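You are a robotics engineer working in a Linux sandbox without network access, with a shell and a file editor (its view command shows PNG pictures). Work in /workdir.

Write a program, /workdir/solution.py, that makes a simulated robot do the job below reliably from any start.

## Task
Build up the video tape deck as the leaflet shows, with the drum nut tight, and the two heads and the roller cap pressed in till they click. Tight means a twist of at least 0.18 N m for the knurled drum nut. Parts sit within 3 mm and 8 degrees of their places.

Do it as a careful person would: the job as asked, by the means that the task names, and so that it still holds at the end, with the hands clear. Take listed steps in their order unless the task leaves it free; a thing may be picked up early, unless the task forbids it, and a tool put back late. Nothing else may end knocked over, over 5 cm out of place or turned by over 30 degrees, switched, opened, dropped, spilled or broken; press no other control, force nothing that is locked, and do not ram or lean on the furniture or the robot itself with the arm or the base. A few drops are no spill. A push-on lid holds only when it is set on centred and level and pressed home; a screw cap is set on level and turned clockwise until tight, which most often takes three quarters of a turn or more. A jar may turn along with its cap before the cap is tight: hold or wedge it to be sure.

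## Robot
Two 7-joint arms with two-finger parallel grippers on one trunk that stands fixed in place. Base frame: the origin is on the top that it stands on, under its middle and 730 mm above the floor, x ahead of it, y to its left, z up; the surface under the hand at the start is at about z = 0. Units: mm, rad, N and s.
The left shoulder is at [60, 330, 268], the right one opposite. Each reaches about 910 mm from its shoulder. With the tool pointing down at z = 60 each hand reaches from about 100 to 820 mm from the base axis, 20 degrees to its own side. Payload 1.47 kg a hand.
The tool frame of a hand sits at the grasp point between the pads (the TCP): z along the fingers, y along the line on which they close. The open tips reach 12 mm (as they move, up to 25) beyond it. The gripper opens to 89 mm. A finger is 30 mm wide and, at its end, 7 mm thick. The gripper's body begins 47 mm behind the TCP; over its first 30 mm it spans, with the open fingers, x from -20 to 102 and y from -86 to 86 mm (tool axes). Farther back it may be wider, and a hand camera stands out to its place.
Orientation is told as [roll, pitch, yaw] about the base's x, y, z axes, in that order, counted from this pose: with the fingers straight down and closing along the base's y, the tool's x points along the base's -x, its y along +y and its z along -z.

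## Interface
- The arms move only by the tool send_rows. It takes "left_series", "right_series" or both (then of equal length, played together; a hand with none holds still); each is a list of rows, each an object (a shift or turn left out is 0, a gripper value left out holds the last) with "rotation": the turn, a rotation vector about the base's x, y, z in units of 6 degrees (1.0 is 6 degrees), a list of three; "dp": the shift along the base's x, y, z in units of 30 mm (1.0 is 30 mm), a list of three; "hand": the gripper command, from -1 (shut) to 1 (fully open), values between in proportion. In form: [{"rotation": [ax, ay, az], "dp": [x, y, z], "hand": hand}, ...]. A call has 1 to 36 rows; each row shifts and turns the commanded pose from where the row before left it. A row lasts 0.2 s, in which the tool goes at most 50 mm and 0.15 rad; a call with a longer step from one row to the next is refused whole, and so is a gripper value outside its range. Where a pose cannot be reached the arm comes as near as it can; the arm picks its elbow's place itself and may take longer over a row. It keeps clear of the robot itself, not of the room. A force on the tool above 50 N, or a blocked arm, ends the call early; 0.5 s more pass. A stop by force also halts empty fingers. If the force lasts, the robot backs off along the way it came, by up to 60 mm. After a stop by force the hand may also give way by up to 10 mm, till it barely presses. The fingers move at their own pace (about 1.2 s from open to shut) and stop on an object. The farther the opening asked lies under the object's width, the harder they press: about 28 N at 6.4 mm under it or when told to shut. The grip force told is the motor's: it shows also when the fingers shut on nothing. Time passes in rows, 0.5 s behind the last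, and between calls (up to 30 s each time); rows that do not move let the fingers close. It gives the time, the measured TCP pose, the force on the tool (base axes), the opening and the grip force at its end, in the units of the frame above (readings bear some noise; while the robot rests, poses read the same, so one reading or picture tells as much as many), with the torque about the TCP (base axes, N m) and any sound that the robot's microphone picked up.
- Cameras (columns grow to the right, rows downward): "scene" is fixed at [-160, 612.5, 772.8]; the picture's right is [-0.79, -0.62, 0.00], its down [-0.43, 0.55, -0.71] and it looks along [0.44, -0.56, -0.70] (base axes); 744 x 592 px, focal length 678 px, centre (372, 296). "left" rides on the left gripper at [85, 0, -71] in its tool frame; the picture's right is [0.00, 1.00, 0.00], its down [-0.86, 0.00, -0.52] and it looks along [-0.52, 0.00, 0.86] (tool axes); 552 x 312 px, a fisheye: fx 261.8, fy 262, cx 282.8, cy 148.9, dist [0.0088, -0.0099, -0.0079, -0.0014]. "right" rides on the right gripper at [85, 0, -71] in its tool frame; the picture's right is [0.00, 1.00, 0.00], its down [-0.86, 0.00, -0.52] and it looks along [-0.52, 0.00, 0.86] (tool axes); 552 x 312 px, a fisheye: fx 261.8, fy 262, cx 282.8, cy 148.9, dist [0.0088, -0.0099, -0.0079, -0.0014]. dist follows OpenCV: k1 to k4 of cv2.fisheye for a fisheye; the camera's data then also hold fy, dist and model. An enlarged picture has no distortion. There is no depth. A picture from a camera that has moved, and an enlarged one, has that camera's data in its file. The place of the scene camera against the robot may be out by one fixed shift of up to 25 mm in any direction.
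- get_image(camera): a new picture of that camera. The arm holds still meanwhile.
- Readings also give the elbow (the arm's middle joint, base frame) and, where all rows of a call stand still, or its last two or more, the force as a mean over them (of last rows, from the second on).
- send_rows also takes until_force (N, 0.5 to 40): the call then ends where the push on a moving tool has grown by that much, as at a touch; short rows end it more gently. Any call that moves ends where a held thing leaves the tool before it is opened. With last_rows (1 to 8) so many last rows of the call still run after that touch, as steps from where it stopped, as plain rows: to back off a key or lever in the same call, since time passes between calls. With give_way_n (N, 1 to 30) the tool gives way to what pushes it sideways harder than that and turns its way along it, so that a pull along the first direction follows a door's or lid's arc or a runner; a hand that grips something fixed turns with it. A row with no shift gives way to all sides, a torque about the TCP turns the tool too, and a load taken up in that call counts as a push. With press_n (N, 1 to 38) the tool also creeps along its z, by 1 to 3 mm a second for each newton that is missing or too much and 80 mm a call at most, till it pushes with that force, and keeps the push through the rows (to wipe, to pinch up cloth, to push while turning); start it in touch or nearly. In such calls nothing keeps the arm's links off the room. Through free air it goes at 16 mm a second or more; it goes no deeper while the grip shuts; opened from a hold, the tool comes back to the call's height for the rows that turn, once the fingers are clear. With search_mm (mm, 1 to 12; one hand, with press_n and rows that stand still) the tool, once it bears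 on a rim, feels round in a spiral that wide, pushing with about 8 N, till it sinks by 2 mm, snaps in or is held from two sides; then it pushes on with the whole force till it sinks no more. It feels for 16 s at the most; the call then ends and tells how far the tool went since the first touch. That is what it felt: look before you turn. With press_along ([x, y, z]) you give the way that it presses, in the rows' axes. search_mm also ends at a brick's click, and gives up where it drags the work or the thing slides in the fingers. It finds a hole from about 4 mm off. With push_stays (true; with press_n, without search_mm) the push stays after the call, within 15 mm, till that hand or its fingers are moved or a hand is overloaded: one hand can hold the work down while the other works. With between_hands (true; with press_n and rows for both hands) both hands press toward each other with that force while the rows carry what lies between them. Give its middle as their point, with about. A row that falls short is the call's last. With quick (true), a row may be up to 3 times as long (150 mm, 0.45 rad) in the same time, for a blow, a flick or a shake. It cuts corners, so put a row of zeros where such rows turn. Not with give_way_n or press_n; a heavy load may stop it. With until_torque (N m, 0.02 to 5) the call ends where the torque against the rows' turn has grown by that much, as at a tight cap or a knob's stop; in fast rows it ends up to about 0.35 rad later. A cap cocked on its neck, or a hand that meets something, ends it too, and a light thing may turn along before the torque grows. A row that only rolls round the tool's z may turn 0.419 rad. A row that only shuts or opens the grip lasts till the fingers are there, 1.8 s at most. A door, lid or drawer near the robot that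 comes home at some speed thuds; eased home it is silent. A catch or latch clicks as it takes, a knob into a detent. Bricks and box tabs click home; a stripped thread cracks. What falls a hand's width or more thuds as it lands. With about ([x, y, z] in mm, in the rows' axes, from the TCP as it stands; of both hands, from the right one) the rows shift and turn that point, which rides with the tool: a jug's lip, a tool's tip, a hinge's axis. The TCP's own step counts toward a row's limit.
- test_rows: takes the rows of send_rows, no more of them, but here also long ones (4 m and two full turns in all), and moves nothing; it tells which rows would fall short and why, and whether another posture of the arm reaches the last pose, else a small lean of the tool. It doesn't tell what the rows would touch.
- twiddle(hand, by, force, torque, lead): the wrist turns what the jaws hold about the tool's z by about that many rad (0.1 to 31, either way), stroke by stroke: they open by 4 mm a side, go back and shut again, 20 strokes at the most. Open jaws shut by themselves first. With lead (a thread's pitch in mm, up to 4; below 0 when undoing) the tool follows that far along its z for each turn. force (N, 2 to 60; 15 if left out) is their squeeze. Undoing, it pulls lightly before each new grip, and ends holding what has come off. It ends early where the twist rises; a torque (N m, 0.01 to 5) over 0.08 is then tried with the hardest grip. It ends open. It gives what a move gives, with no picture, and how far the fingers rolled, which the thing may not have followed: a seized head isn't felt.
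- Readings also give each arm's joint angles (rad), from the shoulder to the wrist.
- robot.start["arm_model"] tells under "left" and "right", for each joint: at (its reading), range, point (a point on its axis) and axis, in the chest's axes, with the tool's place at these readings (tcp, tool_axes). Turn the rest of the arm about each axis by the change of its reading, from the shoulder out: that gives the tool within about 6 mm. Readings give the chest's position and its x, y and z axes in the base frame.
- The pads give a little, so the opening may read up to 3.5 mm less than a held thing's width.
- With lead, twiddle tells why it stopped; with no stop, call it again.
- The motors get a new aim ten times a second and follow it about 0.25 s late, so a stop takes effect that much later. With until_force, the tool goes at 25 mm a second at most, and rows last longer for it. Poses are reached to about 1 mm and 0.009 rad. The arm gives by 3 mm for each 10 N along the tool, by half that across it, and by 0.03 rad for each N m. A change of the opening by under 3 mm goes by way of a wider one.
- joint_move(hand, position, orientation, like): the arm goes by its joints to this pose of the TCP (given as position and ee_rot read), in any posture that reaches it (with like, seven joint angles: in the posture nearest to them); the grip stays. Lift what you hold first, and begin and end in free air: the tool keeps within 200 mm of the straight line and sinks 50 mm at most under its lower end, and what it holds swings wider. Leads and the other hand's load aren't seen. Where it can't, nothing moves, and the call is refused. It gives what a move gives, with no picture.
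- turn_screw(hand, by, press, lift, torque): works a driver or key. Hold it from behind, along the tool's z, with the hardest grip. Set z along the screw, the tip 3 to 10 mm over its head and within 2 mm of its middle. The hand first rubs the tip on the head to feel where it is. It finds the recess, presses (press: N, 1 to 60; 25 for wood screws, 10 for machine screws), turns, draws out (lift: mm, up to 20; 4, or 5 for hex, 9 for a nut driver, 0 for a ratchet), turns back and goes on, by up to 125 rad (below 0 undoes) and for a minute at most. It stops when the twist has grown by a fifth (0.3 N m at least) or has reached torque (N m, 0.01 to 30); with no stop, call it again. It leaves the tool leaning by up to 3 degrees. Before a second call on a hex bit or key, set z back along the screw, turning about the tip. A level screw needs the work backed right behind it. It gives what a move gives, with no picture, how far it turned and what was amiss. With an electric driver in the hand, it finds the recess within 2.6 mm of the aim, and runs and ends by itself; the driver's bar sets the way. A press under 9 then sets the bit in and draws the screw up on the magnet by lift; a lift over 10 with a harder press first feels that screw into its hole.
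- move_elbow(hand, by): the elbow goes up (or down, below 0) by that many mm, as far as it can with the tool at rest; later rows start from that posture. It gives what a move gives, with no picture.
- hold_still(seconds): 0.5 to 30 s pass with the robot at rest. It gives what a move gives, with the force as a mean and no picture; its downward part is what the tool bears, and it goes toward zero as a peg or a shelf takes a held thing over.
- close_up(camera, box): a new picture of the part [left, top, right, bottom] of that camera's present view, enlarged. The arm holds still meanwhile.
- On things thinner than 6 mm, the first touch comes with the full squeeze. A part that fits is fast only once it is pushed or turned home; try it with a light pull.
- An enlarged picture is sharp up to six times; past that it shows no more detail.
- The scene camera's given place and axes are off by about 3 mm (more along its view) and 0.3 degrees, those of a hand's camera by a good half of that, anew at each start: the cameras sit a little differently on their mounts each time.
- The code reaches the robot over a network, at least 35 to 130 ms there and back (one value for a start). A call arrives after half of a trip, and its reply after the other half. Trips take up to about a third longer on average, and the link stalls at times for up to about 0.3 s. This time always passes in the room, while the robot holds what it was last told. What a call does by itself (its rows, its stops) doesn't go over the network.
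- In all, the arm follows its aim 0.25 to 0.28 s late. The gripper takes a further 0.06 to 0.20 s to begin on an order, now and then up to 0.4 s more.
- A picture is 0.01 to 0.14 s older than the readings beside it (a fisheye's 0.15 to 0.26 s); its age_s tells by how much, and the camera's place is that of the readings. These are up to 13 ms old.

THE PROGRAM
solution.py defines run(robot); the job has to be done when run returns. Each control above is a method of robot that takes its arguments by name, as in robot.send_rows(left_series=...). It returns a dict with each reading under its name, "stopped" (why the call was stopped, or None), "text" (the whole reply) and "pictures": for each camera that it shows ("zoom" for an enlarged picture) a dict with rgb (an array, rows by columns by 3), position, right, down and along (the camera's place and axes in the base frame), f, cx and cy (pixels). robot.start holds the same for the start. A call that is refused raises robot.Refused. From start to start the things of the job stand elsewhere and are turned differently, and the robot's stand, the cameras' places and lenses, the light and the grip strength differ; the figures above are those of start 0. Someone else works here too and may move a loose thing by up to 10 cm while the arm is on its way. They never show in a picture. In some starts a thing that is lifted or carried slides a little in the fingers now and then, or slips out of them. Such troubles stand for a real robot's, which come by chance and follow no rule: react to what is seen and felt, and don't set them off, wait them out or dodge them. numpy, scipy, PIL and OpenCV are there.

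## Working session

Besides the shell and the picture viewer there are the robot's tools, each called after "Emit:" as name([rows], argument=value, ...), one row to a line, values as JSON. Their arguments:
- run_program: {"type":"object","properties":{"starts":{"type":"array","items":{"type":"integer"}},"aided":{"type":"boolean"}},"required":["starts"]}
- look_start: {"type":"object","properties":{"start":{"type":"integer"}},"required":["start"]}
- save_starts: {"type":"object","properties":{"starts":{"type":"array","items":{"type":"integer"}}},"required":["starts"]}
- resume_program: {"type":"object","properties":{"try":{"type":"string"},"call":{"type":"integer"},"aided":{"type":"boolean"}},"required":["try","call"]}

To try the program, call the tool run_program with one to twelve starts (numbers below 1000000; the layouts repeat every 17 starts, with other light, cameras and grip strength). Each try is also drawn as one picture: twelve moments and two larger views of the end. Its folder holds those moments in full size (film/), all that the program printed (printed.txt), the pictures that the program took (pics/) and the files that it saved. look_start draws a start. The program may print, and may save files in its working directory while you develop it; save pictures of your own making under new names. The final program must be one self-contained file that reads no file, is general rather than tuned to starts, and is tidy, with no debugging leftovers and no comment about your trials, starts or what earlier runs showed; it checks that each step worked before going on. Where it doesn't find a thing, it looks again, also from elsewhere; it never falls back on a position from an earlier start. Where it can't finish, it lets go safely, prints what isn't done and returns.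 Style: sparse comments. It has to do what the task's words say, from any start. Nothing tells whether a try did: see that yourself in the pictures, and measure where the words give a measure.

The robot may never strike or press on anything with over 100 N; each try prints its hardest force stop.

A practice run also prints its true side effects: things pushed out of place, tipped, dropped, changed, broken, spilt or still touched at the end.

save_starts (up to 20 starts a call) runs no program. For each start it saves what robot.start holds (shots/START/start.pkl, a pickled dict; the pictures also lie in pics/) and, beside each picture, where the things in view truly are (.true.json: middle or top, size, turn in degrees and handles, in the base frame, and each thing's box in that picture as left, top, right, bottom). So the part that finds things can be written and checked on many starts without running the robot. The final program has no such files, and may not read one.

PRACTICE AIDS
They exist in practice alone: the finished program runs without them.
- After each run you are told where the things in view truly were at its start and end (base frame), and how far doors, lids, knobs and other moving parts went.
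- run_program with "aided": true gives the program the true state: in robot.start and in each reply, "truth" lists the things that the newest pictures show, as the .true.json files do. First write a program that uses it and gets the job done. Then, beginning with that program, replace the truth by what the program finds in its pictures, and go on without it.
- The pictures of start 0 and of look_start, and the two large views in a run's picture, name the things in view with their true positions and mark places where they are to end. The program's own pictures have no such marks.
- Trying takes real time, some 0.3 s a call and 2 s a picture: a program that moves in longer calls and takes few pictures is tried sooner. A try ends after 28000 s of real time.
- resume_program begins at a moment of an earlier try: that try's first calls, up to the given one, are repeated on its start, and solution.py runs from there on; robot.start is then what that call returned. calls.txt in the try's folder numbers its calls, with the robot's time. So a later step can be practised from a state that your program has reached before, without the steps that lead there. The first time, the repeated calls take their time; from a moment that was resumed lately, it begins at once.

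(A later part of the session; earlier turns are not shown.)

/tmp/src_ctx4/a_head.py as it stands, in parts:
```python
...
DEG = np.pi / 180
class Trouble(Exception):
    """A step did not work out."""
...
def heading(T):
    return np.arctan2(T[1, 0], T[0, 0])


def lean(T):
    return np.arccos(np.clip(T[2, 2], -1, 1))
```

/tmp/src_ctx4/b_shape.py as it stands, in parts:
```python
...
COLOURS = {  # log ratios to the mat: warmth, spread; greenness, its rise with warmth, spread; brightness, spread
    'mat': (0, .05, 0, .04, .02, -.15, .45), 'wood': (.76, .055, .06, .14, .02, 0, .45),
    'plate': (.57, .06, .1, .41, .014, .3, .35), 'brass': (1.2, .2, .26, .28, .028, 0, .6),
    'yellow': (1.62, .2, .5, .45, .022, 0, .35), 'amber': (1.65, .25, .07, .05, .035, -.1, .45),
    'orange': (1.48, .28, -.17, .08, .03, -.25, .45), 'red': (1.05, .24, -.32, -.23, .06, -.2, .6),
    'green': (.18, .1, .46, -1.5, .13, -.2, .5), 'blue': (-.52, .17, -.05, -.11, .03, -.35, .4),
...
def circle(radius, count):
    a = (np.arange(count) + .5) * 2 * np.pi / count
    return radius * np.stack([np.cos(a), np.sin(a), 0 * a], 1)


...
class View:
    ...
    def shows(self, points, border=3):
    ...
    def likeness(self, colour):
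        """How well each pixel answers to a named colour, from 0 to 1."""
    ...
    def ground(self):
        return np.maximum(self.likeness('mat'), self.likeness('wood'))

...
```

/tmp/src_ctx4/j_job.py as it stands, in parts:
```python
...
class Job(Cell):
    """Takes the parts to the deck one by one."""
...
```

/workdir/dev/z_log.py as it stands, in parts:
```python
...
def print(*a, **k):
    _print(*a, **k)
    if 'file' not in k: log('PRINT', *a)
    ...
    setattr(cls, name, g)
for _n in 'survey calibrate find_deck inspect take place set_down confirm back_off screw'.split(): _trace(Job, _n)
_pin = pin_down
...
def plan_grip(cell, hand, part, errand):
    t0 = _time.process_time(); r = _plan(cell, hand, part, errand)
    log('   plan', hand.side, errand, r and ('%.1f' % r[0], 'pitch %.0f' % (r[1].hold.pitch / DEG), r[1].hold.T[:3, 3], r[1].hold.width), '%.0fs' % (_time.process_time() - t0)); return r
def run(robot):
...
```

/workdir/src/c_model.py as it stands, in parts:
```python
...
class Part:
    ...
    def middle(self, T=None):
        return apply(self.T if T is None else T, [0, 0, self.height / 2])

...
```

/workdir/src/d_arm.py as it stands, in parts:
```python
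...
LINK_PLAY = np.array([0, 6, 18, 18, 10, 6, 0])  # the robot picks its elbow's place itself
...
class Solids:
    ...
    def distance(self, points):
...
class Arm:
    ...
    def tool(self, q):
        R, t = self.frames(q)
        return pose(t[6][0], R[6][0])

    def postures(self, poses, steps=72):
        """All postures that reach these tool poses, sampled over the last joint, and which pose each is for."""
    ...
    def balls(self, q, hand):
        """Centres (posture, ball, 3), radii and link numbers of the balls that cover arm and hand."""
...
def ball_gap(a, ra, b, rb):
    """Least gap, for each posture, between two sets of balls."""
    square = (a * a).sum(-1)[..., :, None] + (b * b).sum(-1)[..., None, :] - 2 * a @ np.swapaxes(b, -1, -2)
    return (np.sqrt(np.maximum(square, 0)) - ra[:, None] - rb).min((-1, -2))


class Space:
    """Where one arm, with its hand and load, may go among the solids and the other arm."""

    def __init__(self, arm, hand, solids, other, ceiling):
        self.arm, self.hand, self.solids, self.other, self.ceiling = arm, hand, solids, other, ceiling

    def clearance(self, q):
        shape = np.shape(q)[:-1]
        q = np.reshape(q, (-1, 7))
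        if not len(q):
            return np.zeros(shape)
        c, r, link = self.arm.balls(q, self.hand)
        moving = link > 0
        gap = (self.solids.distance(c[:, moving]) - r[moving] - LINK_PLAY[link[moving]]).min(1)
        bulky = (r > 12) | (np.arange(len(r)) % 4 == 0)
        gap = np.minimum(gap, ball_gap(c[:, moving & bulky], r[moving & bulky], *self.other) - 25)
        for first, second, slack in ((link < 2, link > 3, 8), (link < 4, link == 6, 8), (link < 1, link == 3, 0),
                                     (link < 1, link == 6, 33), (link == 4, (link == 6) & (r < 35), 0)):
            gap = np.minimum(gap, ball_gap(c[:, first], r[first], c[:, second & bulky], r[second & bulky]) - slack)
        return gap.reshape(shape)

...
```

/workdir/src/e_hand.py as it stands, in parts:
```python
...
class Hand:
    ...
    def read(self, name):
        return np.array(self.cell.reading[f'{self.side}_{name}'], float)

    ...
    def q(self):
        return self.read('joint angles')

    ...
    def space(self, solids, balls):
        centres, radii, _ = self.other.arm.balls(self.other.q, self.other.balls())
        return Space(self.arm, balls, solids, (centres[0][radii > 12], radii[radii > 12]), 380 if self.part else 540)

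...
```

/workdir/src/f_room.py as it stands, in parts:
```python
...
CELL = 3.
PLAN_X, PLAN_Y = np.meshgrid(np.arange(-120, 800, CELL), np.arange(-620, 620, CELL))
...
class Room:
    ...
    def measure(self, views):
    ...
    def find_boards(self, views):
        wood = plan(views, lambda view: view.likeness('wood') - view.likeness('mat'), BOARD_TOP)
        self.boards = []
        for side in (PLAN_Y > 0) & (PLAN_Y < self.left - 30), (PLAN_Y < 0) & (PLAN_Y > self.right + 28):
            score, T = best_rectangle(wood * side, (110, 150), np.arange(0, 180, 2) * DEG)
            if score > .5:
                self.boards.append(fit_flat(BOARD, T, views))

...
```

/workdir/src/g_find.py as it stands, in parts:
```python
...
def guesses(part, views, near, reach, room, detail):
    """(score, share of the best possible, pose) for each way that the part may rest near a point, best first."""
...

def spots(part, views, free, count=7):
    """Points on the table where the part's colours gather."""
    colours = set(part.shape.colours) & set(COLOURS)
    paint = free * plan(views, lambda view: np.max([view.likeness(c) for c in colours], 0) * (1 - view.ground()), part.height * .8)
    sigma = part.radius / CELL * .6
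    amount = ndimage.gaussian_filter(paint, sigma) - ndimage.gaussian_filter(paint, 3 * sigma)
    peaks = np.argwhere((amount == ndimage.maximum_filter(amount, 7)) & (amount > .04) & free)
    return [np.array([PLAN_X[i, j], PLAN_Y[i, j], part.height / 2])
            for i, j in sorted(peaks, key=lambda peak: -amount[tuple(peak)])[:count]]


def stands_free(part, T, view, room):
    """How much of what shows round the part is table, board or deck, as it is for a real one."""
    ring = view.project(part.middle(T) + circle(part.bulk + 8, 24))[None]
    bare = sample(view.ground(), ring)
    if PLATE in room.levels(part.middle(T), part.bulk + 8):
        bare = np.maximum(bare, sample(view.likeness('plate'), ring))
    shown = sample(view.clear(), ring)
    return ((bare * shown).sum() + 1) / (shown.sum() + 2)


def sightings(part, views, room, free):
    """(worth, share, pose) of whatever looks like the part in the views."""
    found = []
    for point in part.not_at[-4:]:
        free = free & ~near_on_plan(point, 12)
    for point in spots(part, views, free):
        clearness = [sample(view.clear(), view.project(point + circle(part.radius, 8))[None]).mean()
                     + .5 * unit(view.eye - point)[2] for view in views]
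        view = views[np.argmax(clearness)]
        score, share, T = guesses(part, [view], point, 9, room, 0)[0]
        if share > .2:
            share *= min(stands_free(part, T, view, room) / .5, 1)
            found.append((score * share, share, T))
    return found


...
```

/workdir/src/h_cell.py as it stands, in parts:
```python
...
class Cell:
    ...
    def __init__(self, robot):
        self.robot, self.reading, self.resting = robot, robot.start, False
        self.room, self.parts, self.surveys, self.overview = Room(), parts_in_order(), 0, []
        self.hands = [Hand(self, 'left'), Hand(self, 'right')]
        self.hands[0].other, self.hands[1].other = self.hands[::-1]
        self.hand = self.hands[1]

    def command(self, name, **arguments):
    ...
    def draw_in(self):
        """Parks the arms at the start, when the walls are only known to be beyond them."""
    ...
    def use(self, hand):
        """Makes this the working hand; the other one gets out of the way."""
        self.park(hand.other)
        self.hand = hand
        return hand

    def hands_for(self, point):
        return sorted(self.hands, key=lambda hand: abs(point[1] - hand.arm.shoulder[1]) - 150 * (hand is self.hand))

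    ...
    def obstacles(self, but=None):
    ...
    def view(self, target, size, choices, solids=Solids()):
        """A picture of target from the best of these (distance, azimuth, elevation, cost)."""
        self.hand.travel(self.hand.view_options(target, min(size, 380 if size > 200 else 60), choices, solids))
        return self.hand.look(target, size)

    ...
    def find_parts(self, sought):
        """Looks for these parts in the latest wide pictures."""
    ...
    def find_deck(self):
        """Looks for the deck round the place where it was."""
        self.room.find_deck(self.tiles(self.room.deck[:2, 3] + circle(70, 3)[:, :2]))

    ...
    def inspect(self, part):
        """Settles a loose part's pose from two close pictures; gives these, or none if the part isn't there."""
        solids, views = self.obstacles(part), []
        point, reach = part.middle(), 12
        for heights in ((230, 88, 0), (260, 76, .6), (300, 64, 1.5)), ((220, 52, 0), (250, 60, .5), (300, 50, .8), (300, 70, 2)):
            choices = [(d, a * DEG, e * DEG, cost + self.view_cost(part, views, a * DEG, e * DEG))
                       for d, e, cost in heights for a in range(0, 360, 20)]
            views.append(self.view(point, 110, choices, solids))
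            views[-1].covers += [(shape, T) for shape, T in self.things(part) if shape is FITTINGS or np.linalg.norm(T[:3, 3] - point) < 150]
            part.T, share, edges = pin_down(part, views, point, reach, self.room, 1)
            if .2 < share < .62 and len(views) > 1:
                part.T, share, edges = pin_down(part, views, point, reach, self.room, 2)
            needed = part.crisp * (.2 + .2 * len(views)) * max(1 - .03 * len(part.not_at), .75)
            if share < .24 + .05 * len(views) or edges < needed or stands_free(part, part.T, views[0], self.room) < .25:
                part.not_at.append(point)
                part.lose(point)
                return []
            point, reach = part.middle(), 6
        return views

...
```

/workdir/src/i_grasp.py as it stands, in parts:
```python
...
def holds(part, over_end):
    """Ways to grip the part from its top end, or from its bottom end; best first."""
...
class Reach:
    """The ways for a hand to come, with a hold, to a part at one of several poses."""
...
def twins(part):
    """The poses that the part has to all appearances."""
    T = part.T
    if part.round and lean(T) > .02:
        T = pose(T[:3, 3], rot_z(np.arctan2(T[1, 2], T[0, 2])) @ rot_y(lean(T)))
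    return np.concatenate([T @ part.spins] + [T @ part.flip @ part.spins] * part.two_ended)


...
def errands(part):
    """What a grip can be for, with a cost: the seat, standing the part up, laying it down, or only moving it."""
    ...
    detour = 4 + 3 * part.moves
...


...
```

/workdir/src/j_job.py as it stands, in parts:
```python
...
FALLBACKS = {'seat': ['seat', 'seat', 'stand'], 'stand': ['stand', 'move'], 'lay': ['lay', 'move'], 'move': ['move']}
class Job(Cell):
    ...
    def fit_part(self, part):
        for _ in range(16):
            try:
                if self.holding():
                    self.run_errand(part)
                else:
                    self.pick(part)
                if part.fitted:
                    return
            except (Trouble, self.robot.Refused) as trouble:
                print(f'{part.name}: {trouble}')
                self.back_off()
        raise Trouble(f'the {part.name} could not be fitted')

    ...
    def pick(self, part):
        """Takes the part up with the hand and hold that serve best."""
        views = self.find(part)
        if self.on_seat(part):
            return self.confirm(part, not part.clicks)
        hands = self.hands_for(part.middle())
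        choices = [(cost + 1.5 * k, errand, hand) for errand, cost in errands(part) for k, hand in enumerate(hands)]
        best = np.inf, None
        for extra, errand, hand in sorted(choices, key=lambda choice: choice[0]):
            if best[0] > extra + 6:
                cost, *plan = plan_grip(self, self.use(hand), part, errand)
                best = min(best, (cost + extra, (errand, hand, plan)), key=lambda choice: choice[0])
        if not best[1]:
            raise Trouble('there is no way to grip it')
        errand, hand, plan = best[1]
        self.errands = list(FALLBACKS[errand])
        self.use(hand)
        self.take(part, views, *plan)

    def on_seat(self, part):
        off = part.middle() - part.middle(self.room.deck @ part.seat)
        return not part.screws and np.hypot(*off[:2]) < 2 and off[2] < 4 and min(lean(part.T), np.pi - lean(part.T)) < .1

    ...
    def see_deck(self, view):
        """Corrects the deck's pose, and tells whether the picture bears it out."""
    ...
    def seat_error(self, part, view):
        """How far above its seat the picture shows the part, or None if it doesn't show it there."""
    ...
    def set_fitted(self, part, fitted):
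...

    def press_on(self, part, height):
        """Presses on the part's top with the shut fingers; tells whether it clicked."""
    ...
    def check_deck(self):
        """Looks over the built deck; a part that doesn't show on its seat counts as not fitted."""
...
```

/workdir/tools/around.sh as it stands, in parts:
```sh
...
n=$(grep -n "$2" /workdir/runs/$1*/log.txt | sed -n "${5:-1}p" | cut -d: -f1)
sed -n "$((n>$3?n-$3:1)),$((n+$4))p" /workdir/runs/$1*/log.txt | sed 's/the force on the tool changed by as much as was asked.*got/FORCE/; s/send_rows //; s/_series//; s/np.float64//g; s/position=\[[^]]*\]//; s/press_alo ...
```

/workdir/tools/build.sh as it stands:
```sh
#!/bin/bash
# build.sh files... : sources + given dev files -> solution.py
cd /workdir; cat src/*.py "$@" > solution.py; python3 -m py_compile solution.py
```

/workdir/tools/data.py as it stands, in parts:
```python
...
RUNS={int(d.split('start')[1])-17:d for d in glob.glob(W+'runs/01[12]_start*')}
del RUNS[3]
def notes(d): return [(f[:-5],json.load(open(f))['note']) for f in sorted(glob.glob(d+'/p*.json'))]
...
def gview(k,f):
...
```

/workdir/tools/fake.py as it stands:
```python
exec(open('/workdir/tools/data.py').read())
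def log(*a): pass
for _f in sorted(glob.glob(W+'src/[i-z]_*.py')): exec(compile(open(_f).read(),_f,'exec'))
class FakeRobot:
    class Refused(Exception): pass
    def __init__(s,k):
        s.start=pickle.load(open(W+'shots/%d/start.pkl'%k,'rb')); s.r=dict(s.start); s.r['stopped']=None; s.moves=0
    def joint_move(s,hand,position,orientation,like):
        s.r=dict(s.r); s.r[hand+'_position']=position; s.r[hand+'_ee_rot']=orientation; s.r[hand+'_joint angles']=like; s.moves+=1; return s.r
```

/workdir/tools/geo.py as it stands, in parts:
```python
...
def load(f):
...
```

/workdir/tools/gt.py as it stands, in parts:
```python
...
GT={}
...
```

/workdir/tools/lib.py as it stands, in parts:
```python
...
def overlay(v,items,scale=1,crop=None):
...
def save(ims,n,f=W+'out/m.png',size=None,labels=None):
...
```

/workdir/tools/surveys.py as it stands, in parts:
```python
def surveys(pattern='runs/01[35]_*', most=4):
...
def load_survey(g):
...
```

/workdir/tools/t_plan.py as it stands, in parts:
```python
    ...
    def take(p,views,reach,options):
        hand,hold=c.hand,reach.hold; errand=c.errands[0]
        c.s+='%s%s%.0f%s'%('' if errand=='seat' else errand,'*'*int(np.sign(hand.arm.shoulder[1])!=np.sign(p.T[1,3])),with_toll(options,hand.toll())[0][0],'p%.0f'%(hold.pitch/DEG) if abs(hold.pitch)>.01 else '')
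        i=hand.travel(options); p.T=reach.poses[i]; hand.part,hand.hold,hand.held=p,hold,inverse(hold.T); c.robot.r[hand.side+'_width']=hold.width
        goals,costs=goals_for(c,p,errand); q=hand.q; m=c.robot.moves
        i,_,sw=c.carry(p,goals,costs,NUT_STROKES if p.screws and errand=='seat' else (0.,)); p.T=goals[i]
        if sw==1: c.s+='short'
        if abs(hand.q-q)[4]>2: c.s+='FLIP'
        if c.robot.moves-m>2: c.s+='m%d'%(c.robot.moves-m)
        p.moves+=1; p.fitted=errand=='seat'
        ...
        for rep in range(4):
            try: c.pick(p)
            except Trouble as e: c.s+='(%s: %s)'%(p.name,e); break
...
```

```bash
cd /workdir && cat > /tmp/t.py <<'E'
exec(open('/workdir/tools/fake.py').read())
k=1
c=Job(FakeRobot(k)); c.draw_in()
c.room.__dict__.update(pickle.load(open(W+'out/surv%d.pkl'%k,'rb'))[0])
for p,g in zip(c.parts,GT[k]['parts']): p.T=g['T']
for p in c.parts[:10]: p.fitted=True
p=c.parts[10]; hand=c.hands[1]; S=c.obstacles(p); out=[]
for hold in holds(p,False):
    r=Reach(hand,p,hold,twins(p),0,S)
    if np.isfinite(r.costs).any():
        ok=np.flatnonzero(np.isfinite(r.costs)); q,i=hand.arm.postures(r.grips[ok],60); sp=hand.space(S,r.bulk)
        if not len(q): continue
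        cc,rr,link=hand.arm.balls(q,r.bulk)
        gs=(S.distance(cc[:,link>0])-rr[link>0]-LINK_PLAY[link[link>0]]).min(1)
        G=np.array([gs]+[ball_gap(cc[:,a],rr[a],cc[:,b],rr[b])-s for a,b,s in ((link < 2, link > 3, 8), (link < 4, link == 6, 8), (link < 1, link == 3, 0),(link < 1, link == 6, 33), (link == 4, (link == 6) & (rr < 35), 0))]).T
        j=G.min(1).argmax()
        out.append((G[j].min(),'%.0f %.1f'%(hold.pitch/DEG,hold.cost),hold.T[:3,3],len(q),G[j].round(),q[j],r.grips[ok][i[j]][:3,2]))
for o in sorted(out,key=lambda o:-o[0])[:12]: print(*o[1:])
E
python3 /tmp/t.py | head -40; grep -h -B1 "robot's body" runs/*/log.txt | cut -c1-400 | head -5
```

```text
-45 2.7 [-7.68  0.   39.28] 272 [-5. 28. 28. 82.  3. 51.] [-1.65 -0.3  -0.95  3.01  0.23  0.98  0.43] [ 0.71  0.01 -0.71]
45 2.7 [ 7.68  0.   39.28] 464 [-5. 28. 28. 84.  3. 52.] [-1.75 -0.26 -0.82  3.01  0.29  0.99 -2.75] [ 0.71  0.01 -0.71]
60 2.8 [16.65  0.   36.49] 808 [ 10.  19.  19. 102.  -6.  70.] [ 0.61  0.25 -1.09  2.9  -0.32  1.07  2.85] [-0.87 -0.02 -0.5 ]
-30 2.6 [-2.5   0.   40.15] 360 [-6. -4. 31. 75.  6. 65.] [-0.02  0.92 -1.94  3.04  1.04  1.48 -0.14] [ 0.48  0.14 -0.87]
60 3.2 [11.65  0.   36.49] 809 [ 24.  17.  17. 105.  -8.  56.] [ 1.42  1.64 -1.12  2.83  0.98  1.63  1.69] [-0.87 -0.02 -0.5 ]
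0 1.3 [ 5.  0. 36.] 648 [-13.   9.  13.  78. -12.  53.] [-0.27 -0.55 -0.99  3.03  2.28 -0.62  0.34] [ 0.  0. -1.]
0 2.7 [ 5.  0. 39.] 653 [-14.   9.  12.  78. -13.  53.] [-0.27 -0.57 -0.98  3.03  2.29 -0.64  0.34] [ 0.  0. -1.]
-15 2.0 [-6.47  0.   39.03] 360 [-14.  15.  15.  86. -10.  70.] [-0.71  0.49 -1.78  2.97 -2.2  -0.8   2.85] [ 0.26  0.   -0.97]
-15 2.2 [-1.47  0.   39.03] 352 [-14.  13.  13.  84. -12.  70.] [-0.67  0.51 -1.8   2.99 -2.19 -0.81  2.85] [ 0.26  0.   -0.97]
-15 2.4 [ 3.53  0.   39.03] 348 [-14.  11.  11.  81. -14.  70.] [-0.64  0.52 -1.81  3.   -2.17 -0.82  2.85] [ 0.26  0.   -0.97]
0 1.3 [-5.  0. 36.] 569 [-14.   9.  11.  77. -14.  68.] [-0.32 -0.56 -1.    3.03  2.27 -0.63 -1.01] [ 0.  0. -1.]
-15 3.8 [ 3.53  0.   42.03] 352 [-15.  10.  10.  81. -15.  70.] [-0.62  0.55 -1.83  3.   -2.17 -0.85  2.85] [ 0.26  0.   -0.97]
  #381 749s send_rows left_series=1 -> [170.8, 276.5, 48.7] F[0.0, 0.6, -0.4] M[0.04, 0.03, 0.03] w40.4 g0 
  #382 751s send_rows left_series=5 until_force=5 -> [171.4, 276.2, 36.7] F[-0.5, 0.6, -0.7] M[0.0, 0.04, 0.03] w40.4 g0 left hand out of reach, approached as far as the arm can: row 4 (row 4: the arm would meet the robot's body; short by 4.0 mm and 0.0 rad)
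--
  #328 634s send_rows left_series=1 -> [179.9, 349.7, 60.8] F[0.3, -0.6, -0.1] M[-0.01, -0.01, 0.01] w40.1 g0 
  #329 635s send_rows left_series=6 until_force=5 -> [177.5, 349.6, 57.4] F[-0.1, -0.9, -0.3] M[0.02, 0.01, -0.01] w40.2 g0 left hand out of reach, approached as far as the arm can: row 2 (row 2: the arm would meet the robot's body; short by 5.0 mm and 0.0 rad)
```

View /workdir/shots/1/pics/000_scene.png

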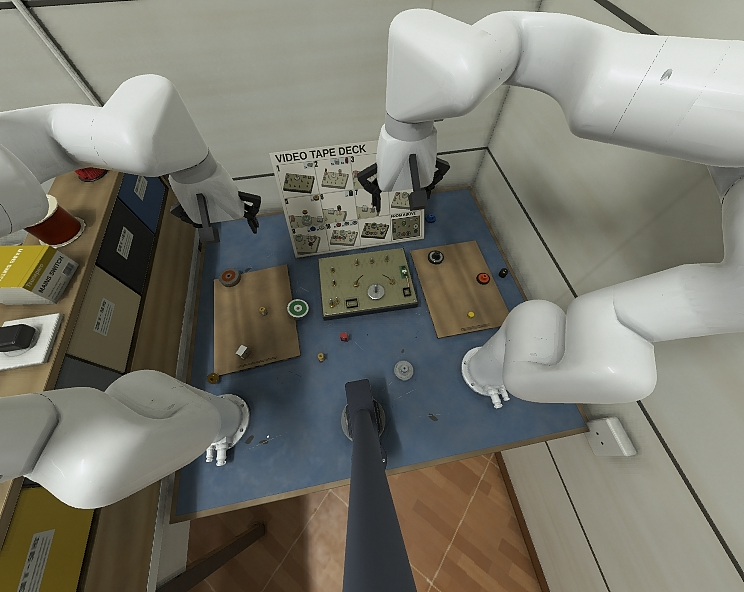

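```bash
cd /workdir && python3 - <<'E'
def sub(f, a, b):
    s = open(f).read()
    assert s.count(a) == 1, (f, a[:60], s.count(a))
    open(f, 'w').write(s.replace(a, b))
f='src/d_arm.py'
sub(f,"""    def __init__(self, arm, hand, solids, other, ceiling):
        self.arm, self.hand, self.solids, self.other, self.ceiling = arm, hand, solids, other, ceiling
""","""    def __init__(self, arm, hand, solids, other, ceiling, play):
        self.arm, self.hand, self.solids, self.other, self.ceiling, self.play = arm, hand, solids, other, ceiling, play
""")
sub(f,"- LINK_PLAY[link[moving]])","- self.play * LINK_PLAY[link[moving]])")
sub(f,"(link < 1, link == 6, 33)","(link < 1, link == 6, 18 + 15 * self.play)")
f='src/e_hand.py'
sub(f,"        return Space(self.arm, balls, solids, (centres[0][radii > 12], radii[radii > 12]), 380 if self.part else 540)",
"""        other = centres[0][radii > 12], radii[radii > 12]
        return Space(self.arm, balls, solids, other, 380 if self.part else 540, self.cell.play)""")
f='src/h_cell.py'
sub(f,"        self.hand = self.hands[1]\n","        self.hand, self.play = self.hands[1], 1.\n")
f='src/j_job.py'
sub(f,"""        for _ in range(16):
            try:
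""","""        for _ in range(16):
            self.play = 1.
            try:
""")
s=open(f).read()
a=s.index("        hands = self.hands_for(part.middle())\n        choices"); b=s.index("    def on_seat")
s=s[:a]+'''        cost, choice = self.choose_grip(part)
        if cost > 28 + 6 * part.moves:
            self.play = .25
            cost, choice = self.choose_grip(part)
        if not choice:
            raise Trouble('there is no way to grip it')
        errand, hand, plan = choice
        self.errands = list(FALLBACKS[errand])
        self.use(hand)
        self.take(part, views, *plan)

    def choose_grip(self, part):
        hands = self.hands_for(part.middle())
        choices = [(cost + 1.5 * k, errand, hand) for errand, cost in errands(part) for k, hand in enumerate(hands)]
        best = np.inf, None
        for extra, errand, hand in sorted(choices, key=lambda choice: choice[0]):
            if best[0] > extra + 6:
                cost, *plan = plan_grip(self, self.use(hand), part, errand)
                best = min(best, (cost + extra, (errand, hand, plan)), key=lambda choice: choice[0])
        return best

'''+s[b:]
open(f,'w').write(s)
sub('tools/t_plan.py',"            try: c.pick(p)","            c.play=1.\n            try: c.pick(p)")
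sub('tools/t_plan.py',"        goals,costs=goals_for","        c.s+='T'*(c.play<1); c.play=1.; goals,costs=goals_for")
sub('dev/z_log.py',"r and ('%.1f' % r[0]","r[1] and ('%.1f' % r[0]")
sub('dev/z_log.py',"'survey calibrate find_deck inspect take place set_down confirm back_off screw'","'survey search calibrate find_deck inspect take place set_down confirm back_off screw press_on check_deck finish'")
E
export OMP_NUM_THREADS=1 OPENBLAS_NUM_THREADS=1; python3 tools/t_plan.py 1 11 & python3 tools/t_plan.py 5 13; wait
```

```text
1 5p-15m3 3m3 2 3 move6p90>stand*4p45>5 4p-15 *5 4 3 4p-15m4 stand12p60T>6 4 1 4 81 78s
5 4p-15 4p-15 6p-15m3 3 6m3 move5p-90>stand8p-30>4m4 4m4 move3p90>stand11p-45>3 4p-15 6p-15m4 2m4 move5p-60>4 3m3 3m3 109 86s
13 2p-15 8p-15 3 3 4 4p-15 4p-15 *4p-15 move2p-90>stand11p-45>3 4m5 3 5 2 3 88 51s
11 2m3 move5p75>stand10p60>4 3 2 4 *6p-15 3 3 5p-15 *3p-30 2 4m4 3p-15 4p15 72 71s
```

```bash
cd /workdir && grep -n "DECK" src/*.py dev/z_log.py; tools/build.sh dev/z_log.py && wc -l solution.py && python3 -m pyflakes solution.py 2>/dev/null | head; sed -n '/def pick/,/def on_seat/p' src/j_job.py
```

```text
2089 solution.py
    def pick(self, part):
        """Takes the part up with the hand and hold that serve best."""
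        views = self.find(part)
        if self.on_seat(part):
            return self.confirm(part, not part.clicks)
        cost, choice = self.choose_grip(part)
        if cost > 28 + 6 * part.moves:
            self.play = .25
            cost, choice = self.choose_grip(part)
        if not choice:
            raise Trouble('there is no way to grip it')
        errand, hand, plan = choice
        self.errands = list(FALLBACKS[errand])
        self.use(hand)
        self.take(part, views, *plan)

    def choose_grip(self, part):
        hands = self.hands_for(part.middle())
        choices = [(cost + 1.5 * k, errand, hand) for errand, cost in errands(part) for k, hand in enumerate(hands)]
        best = np.inf, None
        for extra, errand, hand in sorted(choices, key=lambda choice: choice[0]):
            if best[0] > extra + 6:
                cost, *plan = plan_grip(self, self.use(hand), part, errand)
                best = min(best, (cost + extra, (errand, hand, plan)), key=lambda choice: choice[0])
        return best

    def on_seat(self, part):
```

```bash
cd /workdir && cat > /tmp/t.py <<'E'
exec(open('/workdir/tools/fake.py').read()); exec(open('/workdir/tools/surveys.py').read())
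def log(*a): print(*a)
for run,k,g,leaf in surveys('runs/015_*',most=1):
    vs=load_survey(g); t0=time.time()
    c=Job(FakeRobot(int(run.split('start')[1])%17)); c.room.measure(vs); c.room.find_deck(vs); c.room.find_boards(vs); c.overview=vs
    c.find_parts(c.parts)
    tr={}
    for v in vs:
        for t in v.p['truth'] or []: tr.setdefault(t['name'],[]).append(t['centre'])
    N={'sound head': 'silver sound head', 'erase head': 'red erase head', 'lower drum': 'dull lower drum', 'head drum': 'green-topped head drum', 'drum nut': 'knurled drum nut', 'pinch roller': 'rubber pinch roller', 'roller cap': 'yellow roller cap', 'guide roller': 'white guide roller', 'small gear': 'small blue gear', 'large gear': 'large white gear', 'clutch wheel': 'orange clutch wheel', 'black reel': 'black reel table', 'grey reel': 'grey reel table'}
    line=[]
    for p in c.parts:
        d=min([np.linalg.norm((p.middle()-x)[:2]) for x in tr.get(N[p.name],[])]+[999]) if p.T is not None else -1
        fr=max(stands_free(p,p.T,v,c.room) for v in vs if v.shows(p.middle()[None])[0]) if p.T is not None and any(v.shows(p.middle()[None])[0] for v in vs) else 0
        line.append('%d'%(100*fr)+('' if 0<=d<8 else '(%s %d)'%(p.name,d)))
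    print(run,' '.join(line),'%.0fs'%(time.time()-t0))
c.draw_in()
for p in c.parts[:7]: c.set_fitted(p,True)
print(len(c.room.assembly.points))
c.hand.grip=lambda *a:None; c.hand.creep=lambda *a:None; c.hand.press=lambda *a:False; c.hand.glide=lambda *a,**k:None
c.robot.r[c.hand.side+'_width']=0; c.reading=c.robot.r
for p in c.parts[:7]: print(c.press_on(p,2), c.hand.tool[:3,3])
c.hand.look=lambda *a: vs[0]
print(c.check_deck()); print(c.see_deck(vs[2]), c.seat_error(c.parts[0],vs[2]))
E
python3 /tmp/t.py 2>&1 | cut -c1-200 | grep -v final
```

```text
015_start34 91 86 95 95 95 95 93 95 96 96 95 95 96 91 19s
015_start35 95 96 94 93 92 94 86 41(guide roller 684) 95 90 84 95 96 95 18s
015_start37 87 95 95 96 89 92 96 95 94 96 95 93 93 91 19s
015_start38 51(sound head 363) 95 95 75 95 96 96 88(guide roller 72) 45(guide roller 869) 93 92 95 96 95 18s
015_start39 76 91 91 95 90 95 96 88 95 83 95 91 95 91 18s
015_start40 95 94 94 95 95 96 92 96 95 92 95 95 92 95 20s
015_start41 95 94 91 78 95 96 96 95 96 94 96 83 96 95 24s
015_start43 90 91 92 94 92 86 75 93 94 93 95 94 96 95 27s
Traceback (most recent call last):
  File "/tmp/t.py", line 18, in <module>
    for p in c.parts[:7]: c.set_fitted(p,True)
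                          ~~~~~~~~~~~~^^^^^^^^
  File "/workdir/src/j_job.py", line 342, in set_fitted
    part.fitted, part.T = fitted, self.room.deck @ part.seat
                                  ~~~~~~~~~~~~~~~^~~~~~~~~~~
ValueError: matmul: Input operand 0 does not have enough dimensions (has 0, gufunc core with signature (n?,k),(k,m?)->(n?,m?) requires 1)
```

```bash
cd /workdir && python3 - <<'E'
def sub(f, a, b):
    s = open(f).read()
    assert s.count(a) == 1, (f, a[:60], s.count(a))
    open(f, 'w').write(s.replace(a, b))
sub('src/g_find.py',"share *= min(stands_free(part, T, view, room) / .5, 1)","share *= min(stands_free(part, T, view, room) / .7, 1) ** 2")
sub('src/h_cell.py',"stands_free(part, part.T, views[0], self.room) < .25","stands_free(part, part.T, views[0], self.room) < .3")
E
cat > /tmp/t.py <<'E'
exec(open('/workdir/tools/fake.py').read()); exec(open('/workdir/tools/surveys.py').read())
def log(*a): print(*a)
ims=[]
for run,k,g,leaf in surveys('runs/015_start3[58]',most=1):
    vs=load_survey(g); t0=time.time()
    c=Job(FakeRobot(int(run.split('start')[1])%17)); c.draw_in(); c.room.measure(vs); c.room.find_deck(vs); c.room.find_boards(vs); c.overview=vs
    c.find_parts(c.parts)
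    for p in c.parts:
        if 'guide' in p.name or 'sound' in p.name: print(p.name,p.T is not None and p.middle())
    for p,g in zip(c.parts,GT[int(run.split('start')[1])%17]['parts']):
        if 'guide' in p.name or 'sound' in p.name:
            m=p.middle(g['T']); print('  true',p.name,m,lean(g['T'])/DEG)
            for v in vs:
                if v.shows(m[None])[0]: ims.append(overlay(v,[],2,(m,90)))
save(ims,6,size=160)
for p in c.parts[:7]: c.set_fitted(p,True)
print(len(c.room.assembly.points))
c.hand.grip=lambda *a:None; c.hand.creep=lambda *a:None; c.hand.press=lambda *a:False; c.hand.glide=lambda *a,**k:None
c.robot.r[c.hand.side+'_width']=0; c.reading=c.robot.r
for p in c.parts[:7]: print(c.press_on(p,2), c.hand.tool[:3,3])
c.hand.look=lambda *a: vs[0]
print(c.check_deck()); print(c.see_deck(vs[2]), c.seat_error(c.parts[0],vs[2]))
E
python3 /tmp/t.py 2>&1 | cut -c1-200 | grep -v final
```

```text
sound head [216.  278.8  24. ]
guide roller [ 459.   -539.      7.37]
guide roller [169.2   84.4   12.52]
  true sound head [217.64 277.79  24.13] 0.002028732906955466
  true guide roller [328.9  226.73  21.3 ] 0.05100494489877435
  true guide roller [170.29  82.3   12.5 ] 0.06544846338696261
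sound head [ 645.6 -485.    13. ]
guide roller [277.2  440.8    7.37]
guide roller [ -51.   -483.8     7.37]
  true sound head [273.61 435.84  15.05] 0.03623724786194602
  true guide roller [332.41 296.04  21.43] 0.056905794264146166
  true guide roller [317.68 381.11  21.46] 0.04537669787969699
2234
False [476.38 -26.   130.  ]
False [442.29 129.05 130.  ]
False [440.54  41.64 130.  ]
False [440.54  41.64 130.  ]
False [440.54  41.64 130.  ]
False [478.01 -80.31 130.  ]
False [478.01 -80.31 130.  ]
False
Traceback (most recent call last):
  File "/tmp/t.py", line 22, in <module>
    print(c.check_deck()); print(c.see_deck(vs[2]), c.seat_error(c.parts[0],vs[2]))
                                 ~~~~~~~~~~^^^^^^^
  File "/workdir/src/j_job.py", line 214, in see_deck
    log('   deck', rel(room.deck, stayed), '%.2f %d' % (share, count), rel(room.deck, moved), '%.2f' % moved_share)  # DEV
                   ^^^
NameError: name 'rel' is not defined
```

View /workdir/out/m.png

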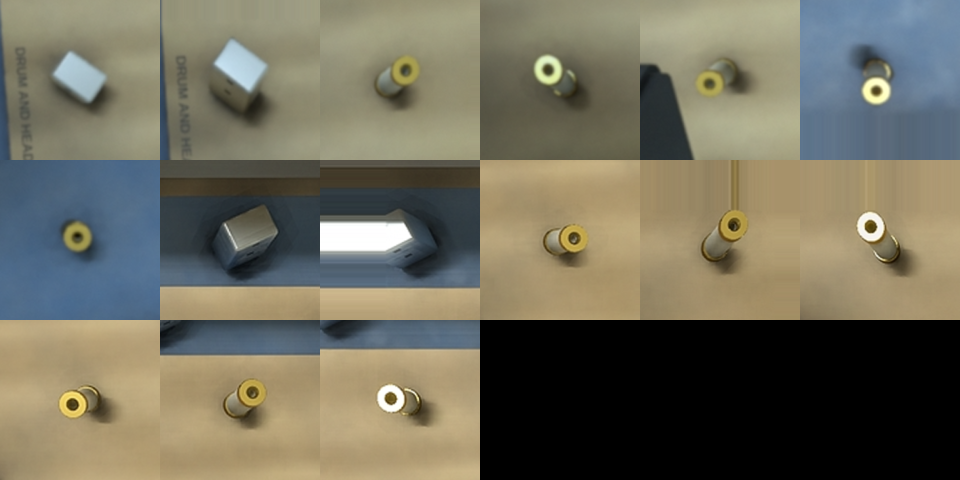

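```bash
cd /workdir && cat > /tmp/t.py <<'E'
exec(open('/workdir/tools/fake.py').read()); exec(open('/workdir/tools/surveys.py').read())
ims=[]
for run,k,g,leaf in surveys('runs/015_start3[58]',most=1):
    vs=load_survey(g); t0=time.time(); L=int(run.split('start')[1])%17
    c=Job(FakeRobot(L)); c.draw_in(); c.room.measure(vs); c.room.find_deck(vs); c.room.find_boards(vs); c.overview=vs
    print([v.mat for v in vs[::4]],[(b[:2,3],heading(b)/DEG) for b in c.room.boards])
    _s=sightings
    def sightings(part,views,room,free):
        r=_s(part,views,room,free)
        if 'guide' in part.name or 'sound' in part.name:
            print(part.name,'spots',[p[:2].tolist() for p in spots(part,views,free)]); print('    ',[(round(w),round(s,2),part.middle(T)[:2].round().tolist()) for w,s,T in r])
        return r
    c.find_parts(c.parts); sightings=_s
    for p,g in zip(c.parts,GT[L]['parts']):
        if 'guide' in p.name or 'sound' in p.name:
            m=p.middle(g['T'])
            for v in vs:
                if v.shows(m[None])[0]: s=guesses(p,[v],m,9,c.room,0)[0]; print('  true',p.name,m,'%.0f %.2f'%s[:2],lean(s[2])/DEG)
E
python3 /tmp/t.py 2>&1 | cut -c1-260 | sed 's/np.float64//g'
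```

```text
[array([ 90., 113., 139.]), array([ 68.,  93., 119.])] [(array([328.06, 258.06]), (94.06110020265784)), (array([ 319.21, -343.3 ]), (90.35351431460731))]
sound head spots [[105.0, -122.0], [420.0, -308.0], [42.0, -449.0], [219.0, 283.0], [639.0, -527.0], [453.0, -527.0], [480.0, -527.0]]
     [(236, (0.7), [100.0, -121.0]), (237, (0.7), [425.0, -307.0]), (91, (0.29), [37.0, -453.0]), (201, (0.79), [216.0, 279.0]), (98, (0.41), [641.0, -528.0]), (74, (0.34), [462.0, -536.0]), (72, np.f
guide roller spots [[168.0, 352.0], [171.0, 85.0], [318.0, 133.0], [654.0, -530.0], [30.0, -530.0], [450.0, -530.0], [261.0, 430.0]]
     [(48, (0.47), [164.0, 361.0]), (128, (0.84), [169.0, 84.0]), (0, (0.0), [326.0, 134.0]), (11, (0.13), [655.0, -539.0]), (5, (0.07), [21.0, -539.0]), (11, (0.12), [447.0, -539.0]), (9, (
guide roller spots [[654.0, -530.0], [30.0, -530.0], [450.0, -530.0], [261.0, 430.0], [468.0, -530.0], [408.0, -530.0], [222.0, 430.0]]
     [(11, (0.13), [655.0, -539.0]), (5, (0.07), [21.0, -539.0]), (11, (0.12), [447.0, -539.0]), (9, (0.12), [270.0, 435.0]), (14, (0.14), [459.0, -539.0]), (10, (0.11), [417.0, -539.0]), (10, np.floa
  true sound head [217.64 277.79  24.13] 259 0.80 0.0
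  true sound head [217.64 277.79  24.13] 255 0.52 0.0
  true guide roller [328.9  226.73  21.3 ] 122 0.44 0.0
  true guide roller [328.9  226.73  21.3 ] 141 0.66 25.000000000000004
  true guide roller [328.9  226.73  21.3 ] 105 0.54 25.000000000000004
  true guide roller [170.29  82.3   12.5 ] 137 0.70 25.000000000000004
  true guide roller [170.29  82.3   12.5 ] 152 0.82 0.0
[array([101., 126., 149.]), array([ 81.,  99., 116.])] [(array([352.42, 301.37]), (89.8262835416242)), (array([ 356.76, -296.72]), (85.3917605467273))]
sound head spots [[492.0, -419.0], [423.0, -224.0], [363.0, -314.0], [72.0, 478.0], [222.0, 478.0], [168.0, 478.0], [-36.0, -476.0]]
     [(191, (0.62), [488.0, -424.0]), (141, (0.42), [430.0, -223.0]), (208, (0.65), [370.0, -317.0]), (58, (0.26), [67.0, 487.0]), (28, (0.13), [231.0, 487.0]), (24, (0.12), [167.0, 487.0]), (92, np.f
guide roller spots [[273.0, 439.0], [-42.0, -476.0], [585.0, 265.0], [543.0, 331.0], [264.0, 478.0], [60.0, 478.0], [237.0, 478.0]]
     [(44, (0.4), [277.0, 441.0]), (15, (0.15), [-51.0, -484.0]), (49, (0.46), [578.0, 266.0]), (10, (0.12), [265.0, 483.0]), (9, (0.13), [59.0, 486.0]), (8, (0.1), [245.0, 487.0])]
sound head spots [[72.0, 478.0], [222.0, 478.0], [168.0, 478.0], [-36.0, -476.0], [342.0, 478.0], [645.0, -476.0], [627.0, 478.0]]
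     [(58, (0.26), [67.0, 487.0]), (28, (0.13), [231.0, 487.0]), (24, (0.12), [167.0, 487.0]), (92, (0.4), [-45.0, -483.0]), (49, (0.2), [333.0, 487.0]), (96, (0.42), [646.0, -485.0]), (66, 
guide roller spots [[273.0, 439.0], [-42.0, -476.0], [543.0, 331.0], [264.0, 478.0], [60.0, 478.0], [237.0, 478.0], [39.0, -116.0]]
     [(44, (0.4), [277.0, 441.0]), (15, (0.15), [-51.0, -484.0]), (10, (0.12), [265.0, 483.0]), (9, (0.13), [59.0, 486.0]), (8, (0.1), [245.0, 487.0])]
  true sound head [273.61 435.84  15.05] 222 0.47 0.0
  true sound head [273.61 435.84  15.05] 135 0.33 0.0
  true guide roller [332.41 296.04  21.43] 152 0.61 0.0
  true guide roller [332.41 296.04  21.43] 148 0.50 0.0
  true guide roller [332.41 296.04  21.43] 116 0.51 25.000000000000004
  true guide roller [332.41 296.04  21.43] 116 0.49 0.0
  true guide roller [317.68 381.11  21.46] 137 0.54 0.0
  true guide roller [317.68 381.11  21.46] 118 0.57 25.000000000000004
```

```bash
cd /workdir && python3 - <<'E'
s=open('src/g_find.py').read()
a=s.index("def spots("); b=s.index("def stands_free")
s=s[:a]+'''def spots(part, views, free, count=8):
    """Points on the table where the part's colours gather in a blob."""
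    colours = set(part.shape.colours) & set(COLOURS)
    paint = plan(views, lambda view: (np.max([view.likeness(c) for c in colours], 0) + .35) * (1 - view.ground()), part.height * .7)
    sigma = part.bulk / CELL * .55
    xx, xy, yy = (ndimage.gaussian_filter(paint, sigma, order) for order in ((2, 0), (1, 1), (0, 2)))
    amount = -((xx + yy) / 2 + np.hypot((xx - yy) / 2, xy)) * sigma ** 2
    peaks = np.argwhere((amount == ndimage.maximum_filter(amount, 7)) & (amount > .015) & free)
    return [np.array([PLAN_X[i, j], PLAN_Y[i, j], part.height / 2])
            for i, j in sorted(peaks, key=lambda peak: -amount[tuple(peak)])[:count]]


'''+s[b:]
open('src/g_find.py','w').write(s)
E
cat > tools/t_surv.py <<'E'
exec(open('/workdir/tools/fake.py').read()); exec(open('/workdir/tools/surveys.py').read())
half=int(sys.argv[1]); jobs=[('L%d'%k,k,None) for k in GT]+[(run,int(run.split('start')[1])%17,g) for run,k,g,leaf in surveys(sys.argv[2] if len(sys.argv)>2 else 'runs/01[35]_*',most=1)]
for name,k,g in jobs[half::2]:
    if k not in GT: continue
    vs=load_survey(g) if g else [gview(k,f) for f,n in notes(RUNS[k]) if n=='tile']; t0=time.time()
    c=Job(FakeRobot(k)); c.room.measure(vs); c.room.find_deck(vs); c.room.find_boards(vs); c.overview=vs
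    ranks={}; _s=spots; G=GT[k]['parts']
    def spots(part,views,free):
        r=_s(part,views,free,20)
        ranks.setdefault(part.name,[next((i for i,x in enumerate(r) if np.hypot(*(x-q.middle(t['T']))[:2])<11),99) for q,t in zip(c.parts,G) if q.name==part.name]); return r[:8]
    c.find_parts(c.parts); spots=_s; line=[]
    for p in c.parts:
        d=min(np.linalg.norm((p.middle()-q.middle(t['T']))[:2]) for q,t in zip(c.parts,G) if q.name==p.name) if p.T is not None else 999
        line.append('%d%s'%(max(ranks[p.name]),'' if d<7 else '(%s %d)'%(p.name,d)))
    print(name,' '.join(line),'%.0fs'%(time.time()-t0),flush=True)
E
export OMP_NUM_THREADS=1 OPENBLAS_NUM_THREADS=1; python3 tools/t_surv.py 0 & python3 tools/t_surv.py 1; wait
```

```text
L1 0 0 1 3 0 1 0 3 3 0 0 0 0 0 24s
L0 0 0 4 3 0 0 0 1 1 0 0 0 0 0 29s
L4 2 0 2 99(head drum 658) 0 1 0 12 12 0 1(large gear 534) 0 0 0 27s
L2 0 0 2 3 1 0 0 8 8(guide roller 8) 0 1 0 0 0 29s
L6 0 0 2 2 1 0 0 3 3 0 1 0 1 0 29s
L5 0 0 99 3 0 0 0 3 3 0 0 1 0 0 30s
L8 1 0 3 3 1 2 0 4 4 0 0 0 0 0 28s
L7 0 0 3 3 1 3 0 2 2 0 0 0 0 0 22s
L11 1 0 2 3 1 3 0 1 1 0 1 0 0 0 21s
L10 0 0 3 99 0 1 0 4 4 0 0 0 0 0 26s
L13 1 0 2 3 0 1 0 4 4 0 0 0 1 0 19s
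L12 0 0 3 3 2 0 0 1 1 0 1 0 0 0 20s
L14 13 0 3 2 0 1 0 3 3 0 0 0 0 0 78s
L16 0 0 1 2 0 1 0 3 3 0 1 0 0 0 22s
013_start2 0 0 3 3 2 1 0 4 4 0 1 0 0 0 21s
015_start35 0 0 2 2 0 1 0 5(guide roller 7) 5 0 1 0 0 0 17s
015_start38 1(sound head 995) 0 3 99 0 1 0 12 12(guide roller 72) 0 1 0 1 0 23s
015_start40 0 0 99(lower drum 7) 3 1 0 0 3 3 0 0 0 0 0 19sbash:  5149 Killed                     python3 tools/t_surv.py 1
```

```bash
cd /workdir && free -m | head -2; ps aux --sort=-rss | head -4 | cut -c1-150; cat /sys/fs/cgroup/memory.max; python3 - <<'E'
s=open('src/g_find.py').read()
a=s.index("def spots("); b=s.index("def stands_free")
s=s[:a]+'''def spots(part, views, free, count=8):
    """Points on the table where the part's colours gather in a blob."""
    colours = set(part.shape.colours) & set(COLOURS)
    sigma, amount = part.radius / CELL * .6, 0
    for view in views:
        paint = plan([view], lambda v: np.max([v.likeness(c) for c in colours], 0) * (1 - v.ground()), part.height * .7 + 4)
        near, wide = (cv2.GaussianBlur(paint, (0, 0), s) for s in (sigma, 3 * sigma))
        reach = int(3.2 * sigma) + 1
        around = np.max([np.roll(near, np.round(step[:2]).astype(int), (0, 1)) for step in circle(reach, 10)], 0)
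        amount = np.maximum(amount, near - wide / 2 - around / 2)
    peaks = np.argwhere((amount == ndimage.maximum_filter(amount, 2 * int(2 * sigma) + 5)) & (amount > .03) & free)
    return [np.array([PLAN_X[i, j], PLAN_Y[i, j], part.height / 2])
            for i, j in sorted(peaks, key=lambda peak: -amount[tuple(peak)])[:count]]


'''+s[b:]
open('src/g_find.py','w').write(s)
E
export OMP_NUM_THREADS=1 OPENBLAS_NUM_THREADS=1; /usr/bin/time -v python3 tools/t_surv.py 0 2>&1 | grep -E "^L|^01|Maximum res" & python3 tools/t_surv.py 1; wait
```

```text
               total        used        free      shared  buff/cache   available
Mem:            3984         318        3661          13         229        3666
USER       PID %CPU %MEM    VSZ   RSS TTY      STAT START   TIME COMMAND
root         1  0.4  0.3  66192 13596 ?        S<Ll 18:13   1:12 /process_api --firecracker-init --addr 0.0.0.0:2024 --max-ws-buffer-size 32768 --bloc
agent     5280  0.0  0.1   7112  4204 ?        R    23:11   0:00 ps aux --sort=-rss
L1 2 0 1 0 0 1 0 1 1 0 0 0 1 0 23s
L4 8(sound head 971) 0 1 5 0 1 0 2 2 0 0 0 1 1 24s
L6 2 0 1 0 0 1 0 1 1 0 0 0 2 1 18s
L8 4 0 0 0 0 3 0 1 1 0 0 0 0 1 18s
L11 3 0 1 1 0 4 0 1 1 0 0 0 1 1 21s
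L13 3 0 1 0 0 1 0 1 1 0 0 0 0 0 19s
L15 3 0 1 0 0 0 0 1 1 0 0 0 2 1 19s
013_start0 3 99(erase head 999) 99(lower drum 880) 1 0 1 0 1 1 0 0 0 2 1 20s
015_start34 3 0 2 1 0 1 0 1 1 0 0 0 2 0 18s
015_start39 3 0 2 1 0 0 0 2 2 0 0 1 1 0 20s
015_start41 3 0 2 3 0 2 0 1 1 0 0 1 2 1(grey reel 7) 19scat: /sys/fs/cgroup/memory.max: No such file or directory
```

```bash
cd /workdir && python3 -c "
import cv2;print([cv2.imread('runs/015_start34/p%03d.png'%k).shape for k in (0,9,17,20,21,22)])"; sed -i "s/print(name,' '.join(line),/import resource,gc; del c,vs; gc.collect(); print(name,' '.join(line),resource.getrusage(0).ru_maxrss>>10,/" tools/t_surv.py; export OMP_NUM_THREADS=1 OPENBLAS_NUM_THREADS=1; python3 tools/t_surv.py 0
```

```text
[(552, 552, 3), (552, 552, 3), (552, 552, 3), (552, 552, 3), (552, 552, 3), (552, 552, 3)]
L0 1 0 2 1 0 1 0 1 1 0 0 0 2 1 463 20s
L2 3 0 2 0 0 0 0 2 2 0 0 0 2 0 463 21s
L5 3 0 2 1 0 0 0 1 1 0 0 1 2 1 463 18s
L7 3 0 2 3 0 2 0 1 1 0 0 1 2 1 463 18s
L10 4 0 1 99(head drum 104) 0 2 0 7 7 0 0 0 0 0 463 19s
L12 1 0 1 1 0 0 0 1 1 0 0 0 2 1 463 21s
L14 3 0 2 0 0 1 0 1 1 0 0 0 2 1 463 24s
L16 2 0 0 0 0 3 0 1 1 0 0 0 1 0 463 16s
013_start2 4 0 0 0 0 0 0 4 4 0 0 0 2 0 463 20s
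015_start35 2 0 1 0 0 1 0 1 1(guide roller 7) 0 0 0 1 0 463 17s
015_start38 16(sound head 995) 0 0 5 0 1 0 1 1(guide roller 72) 0 0 0 1 1 463 20s
015_start40 3 0 1 0 0 1 0 1 1 0 0 0 2 1 463 19s
```

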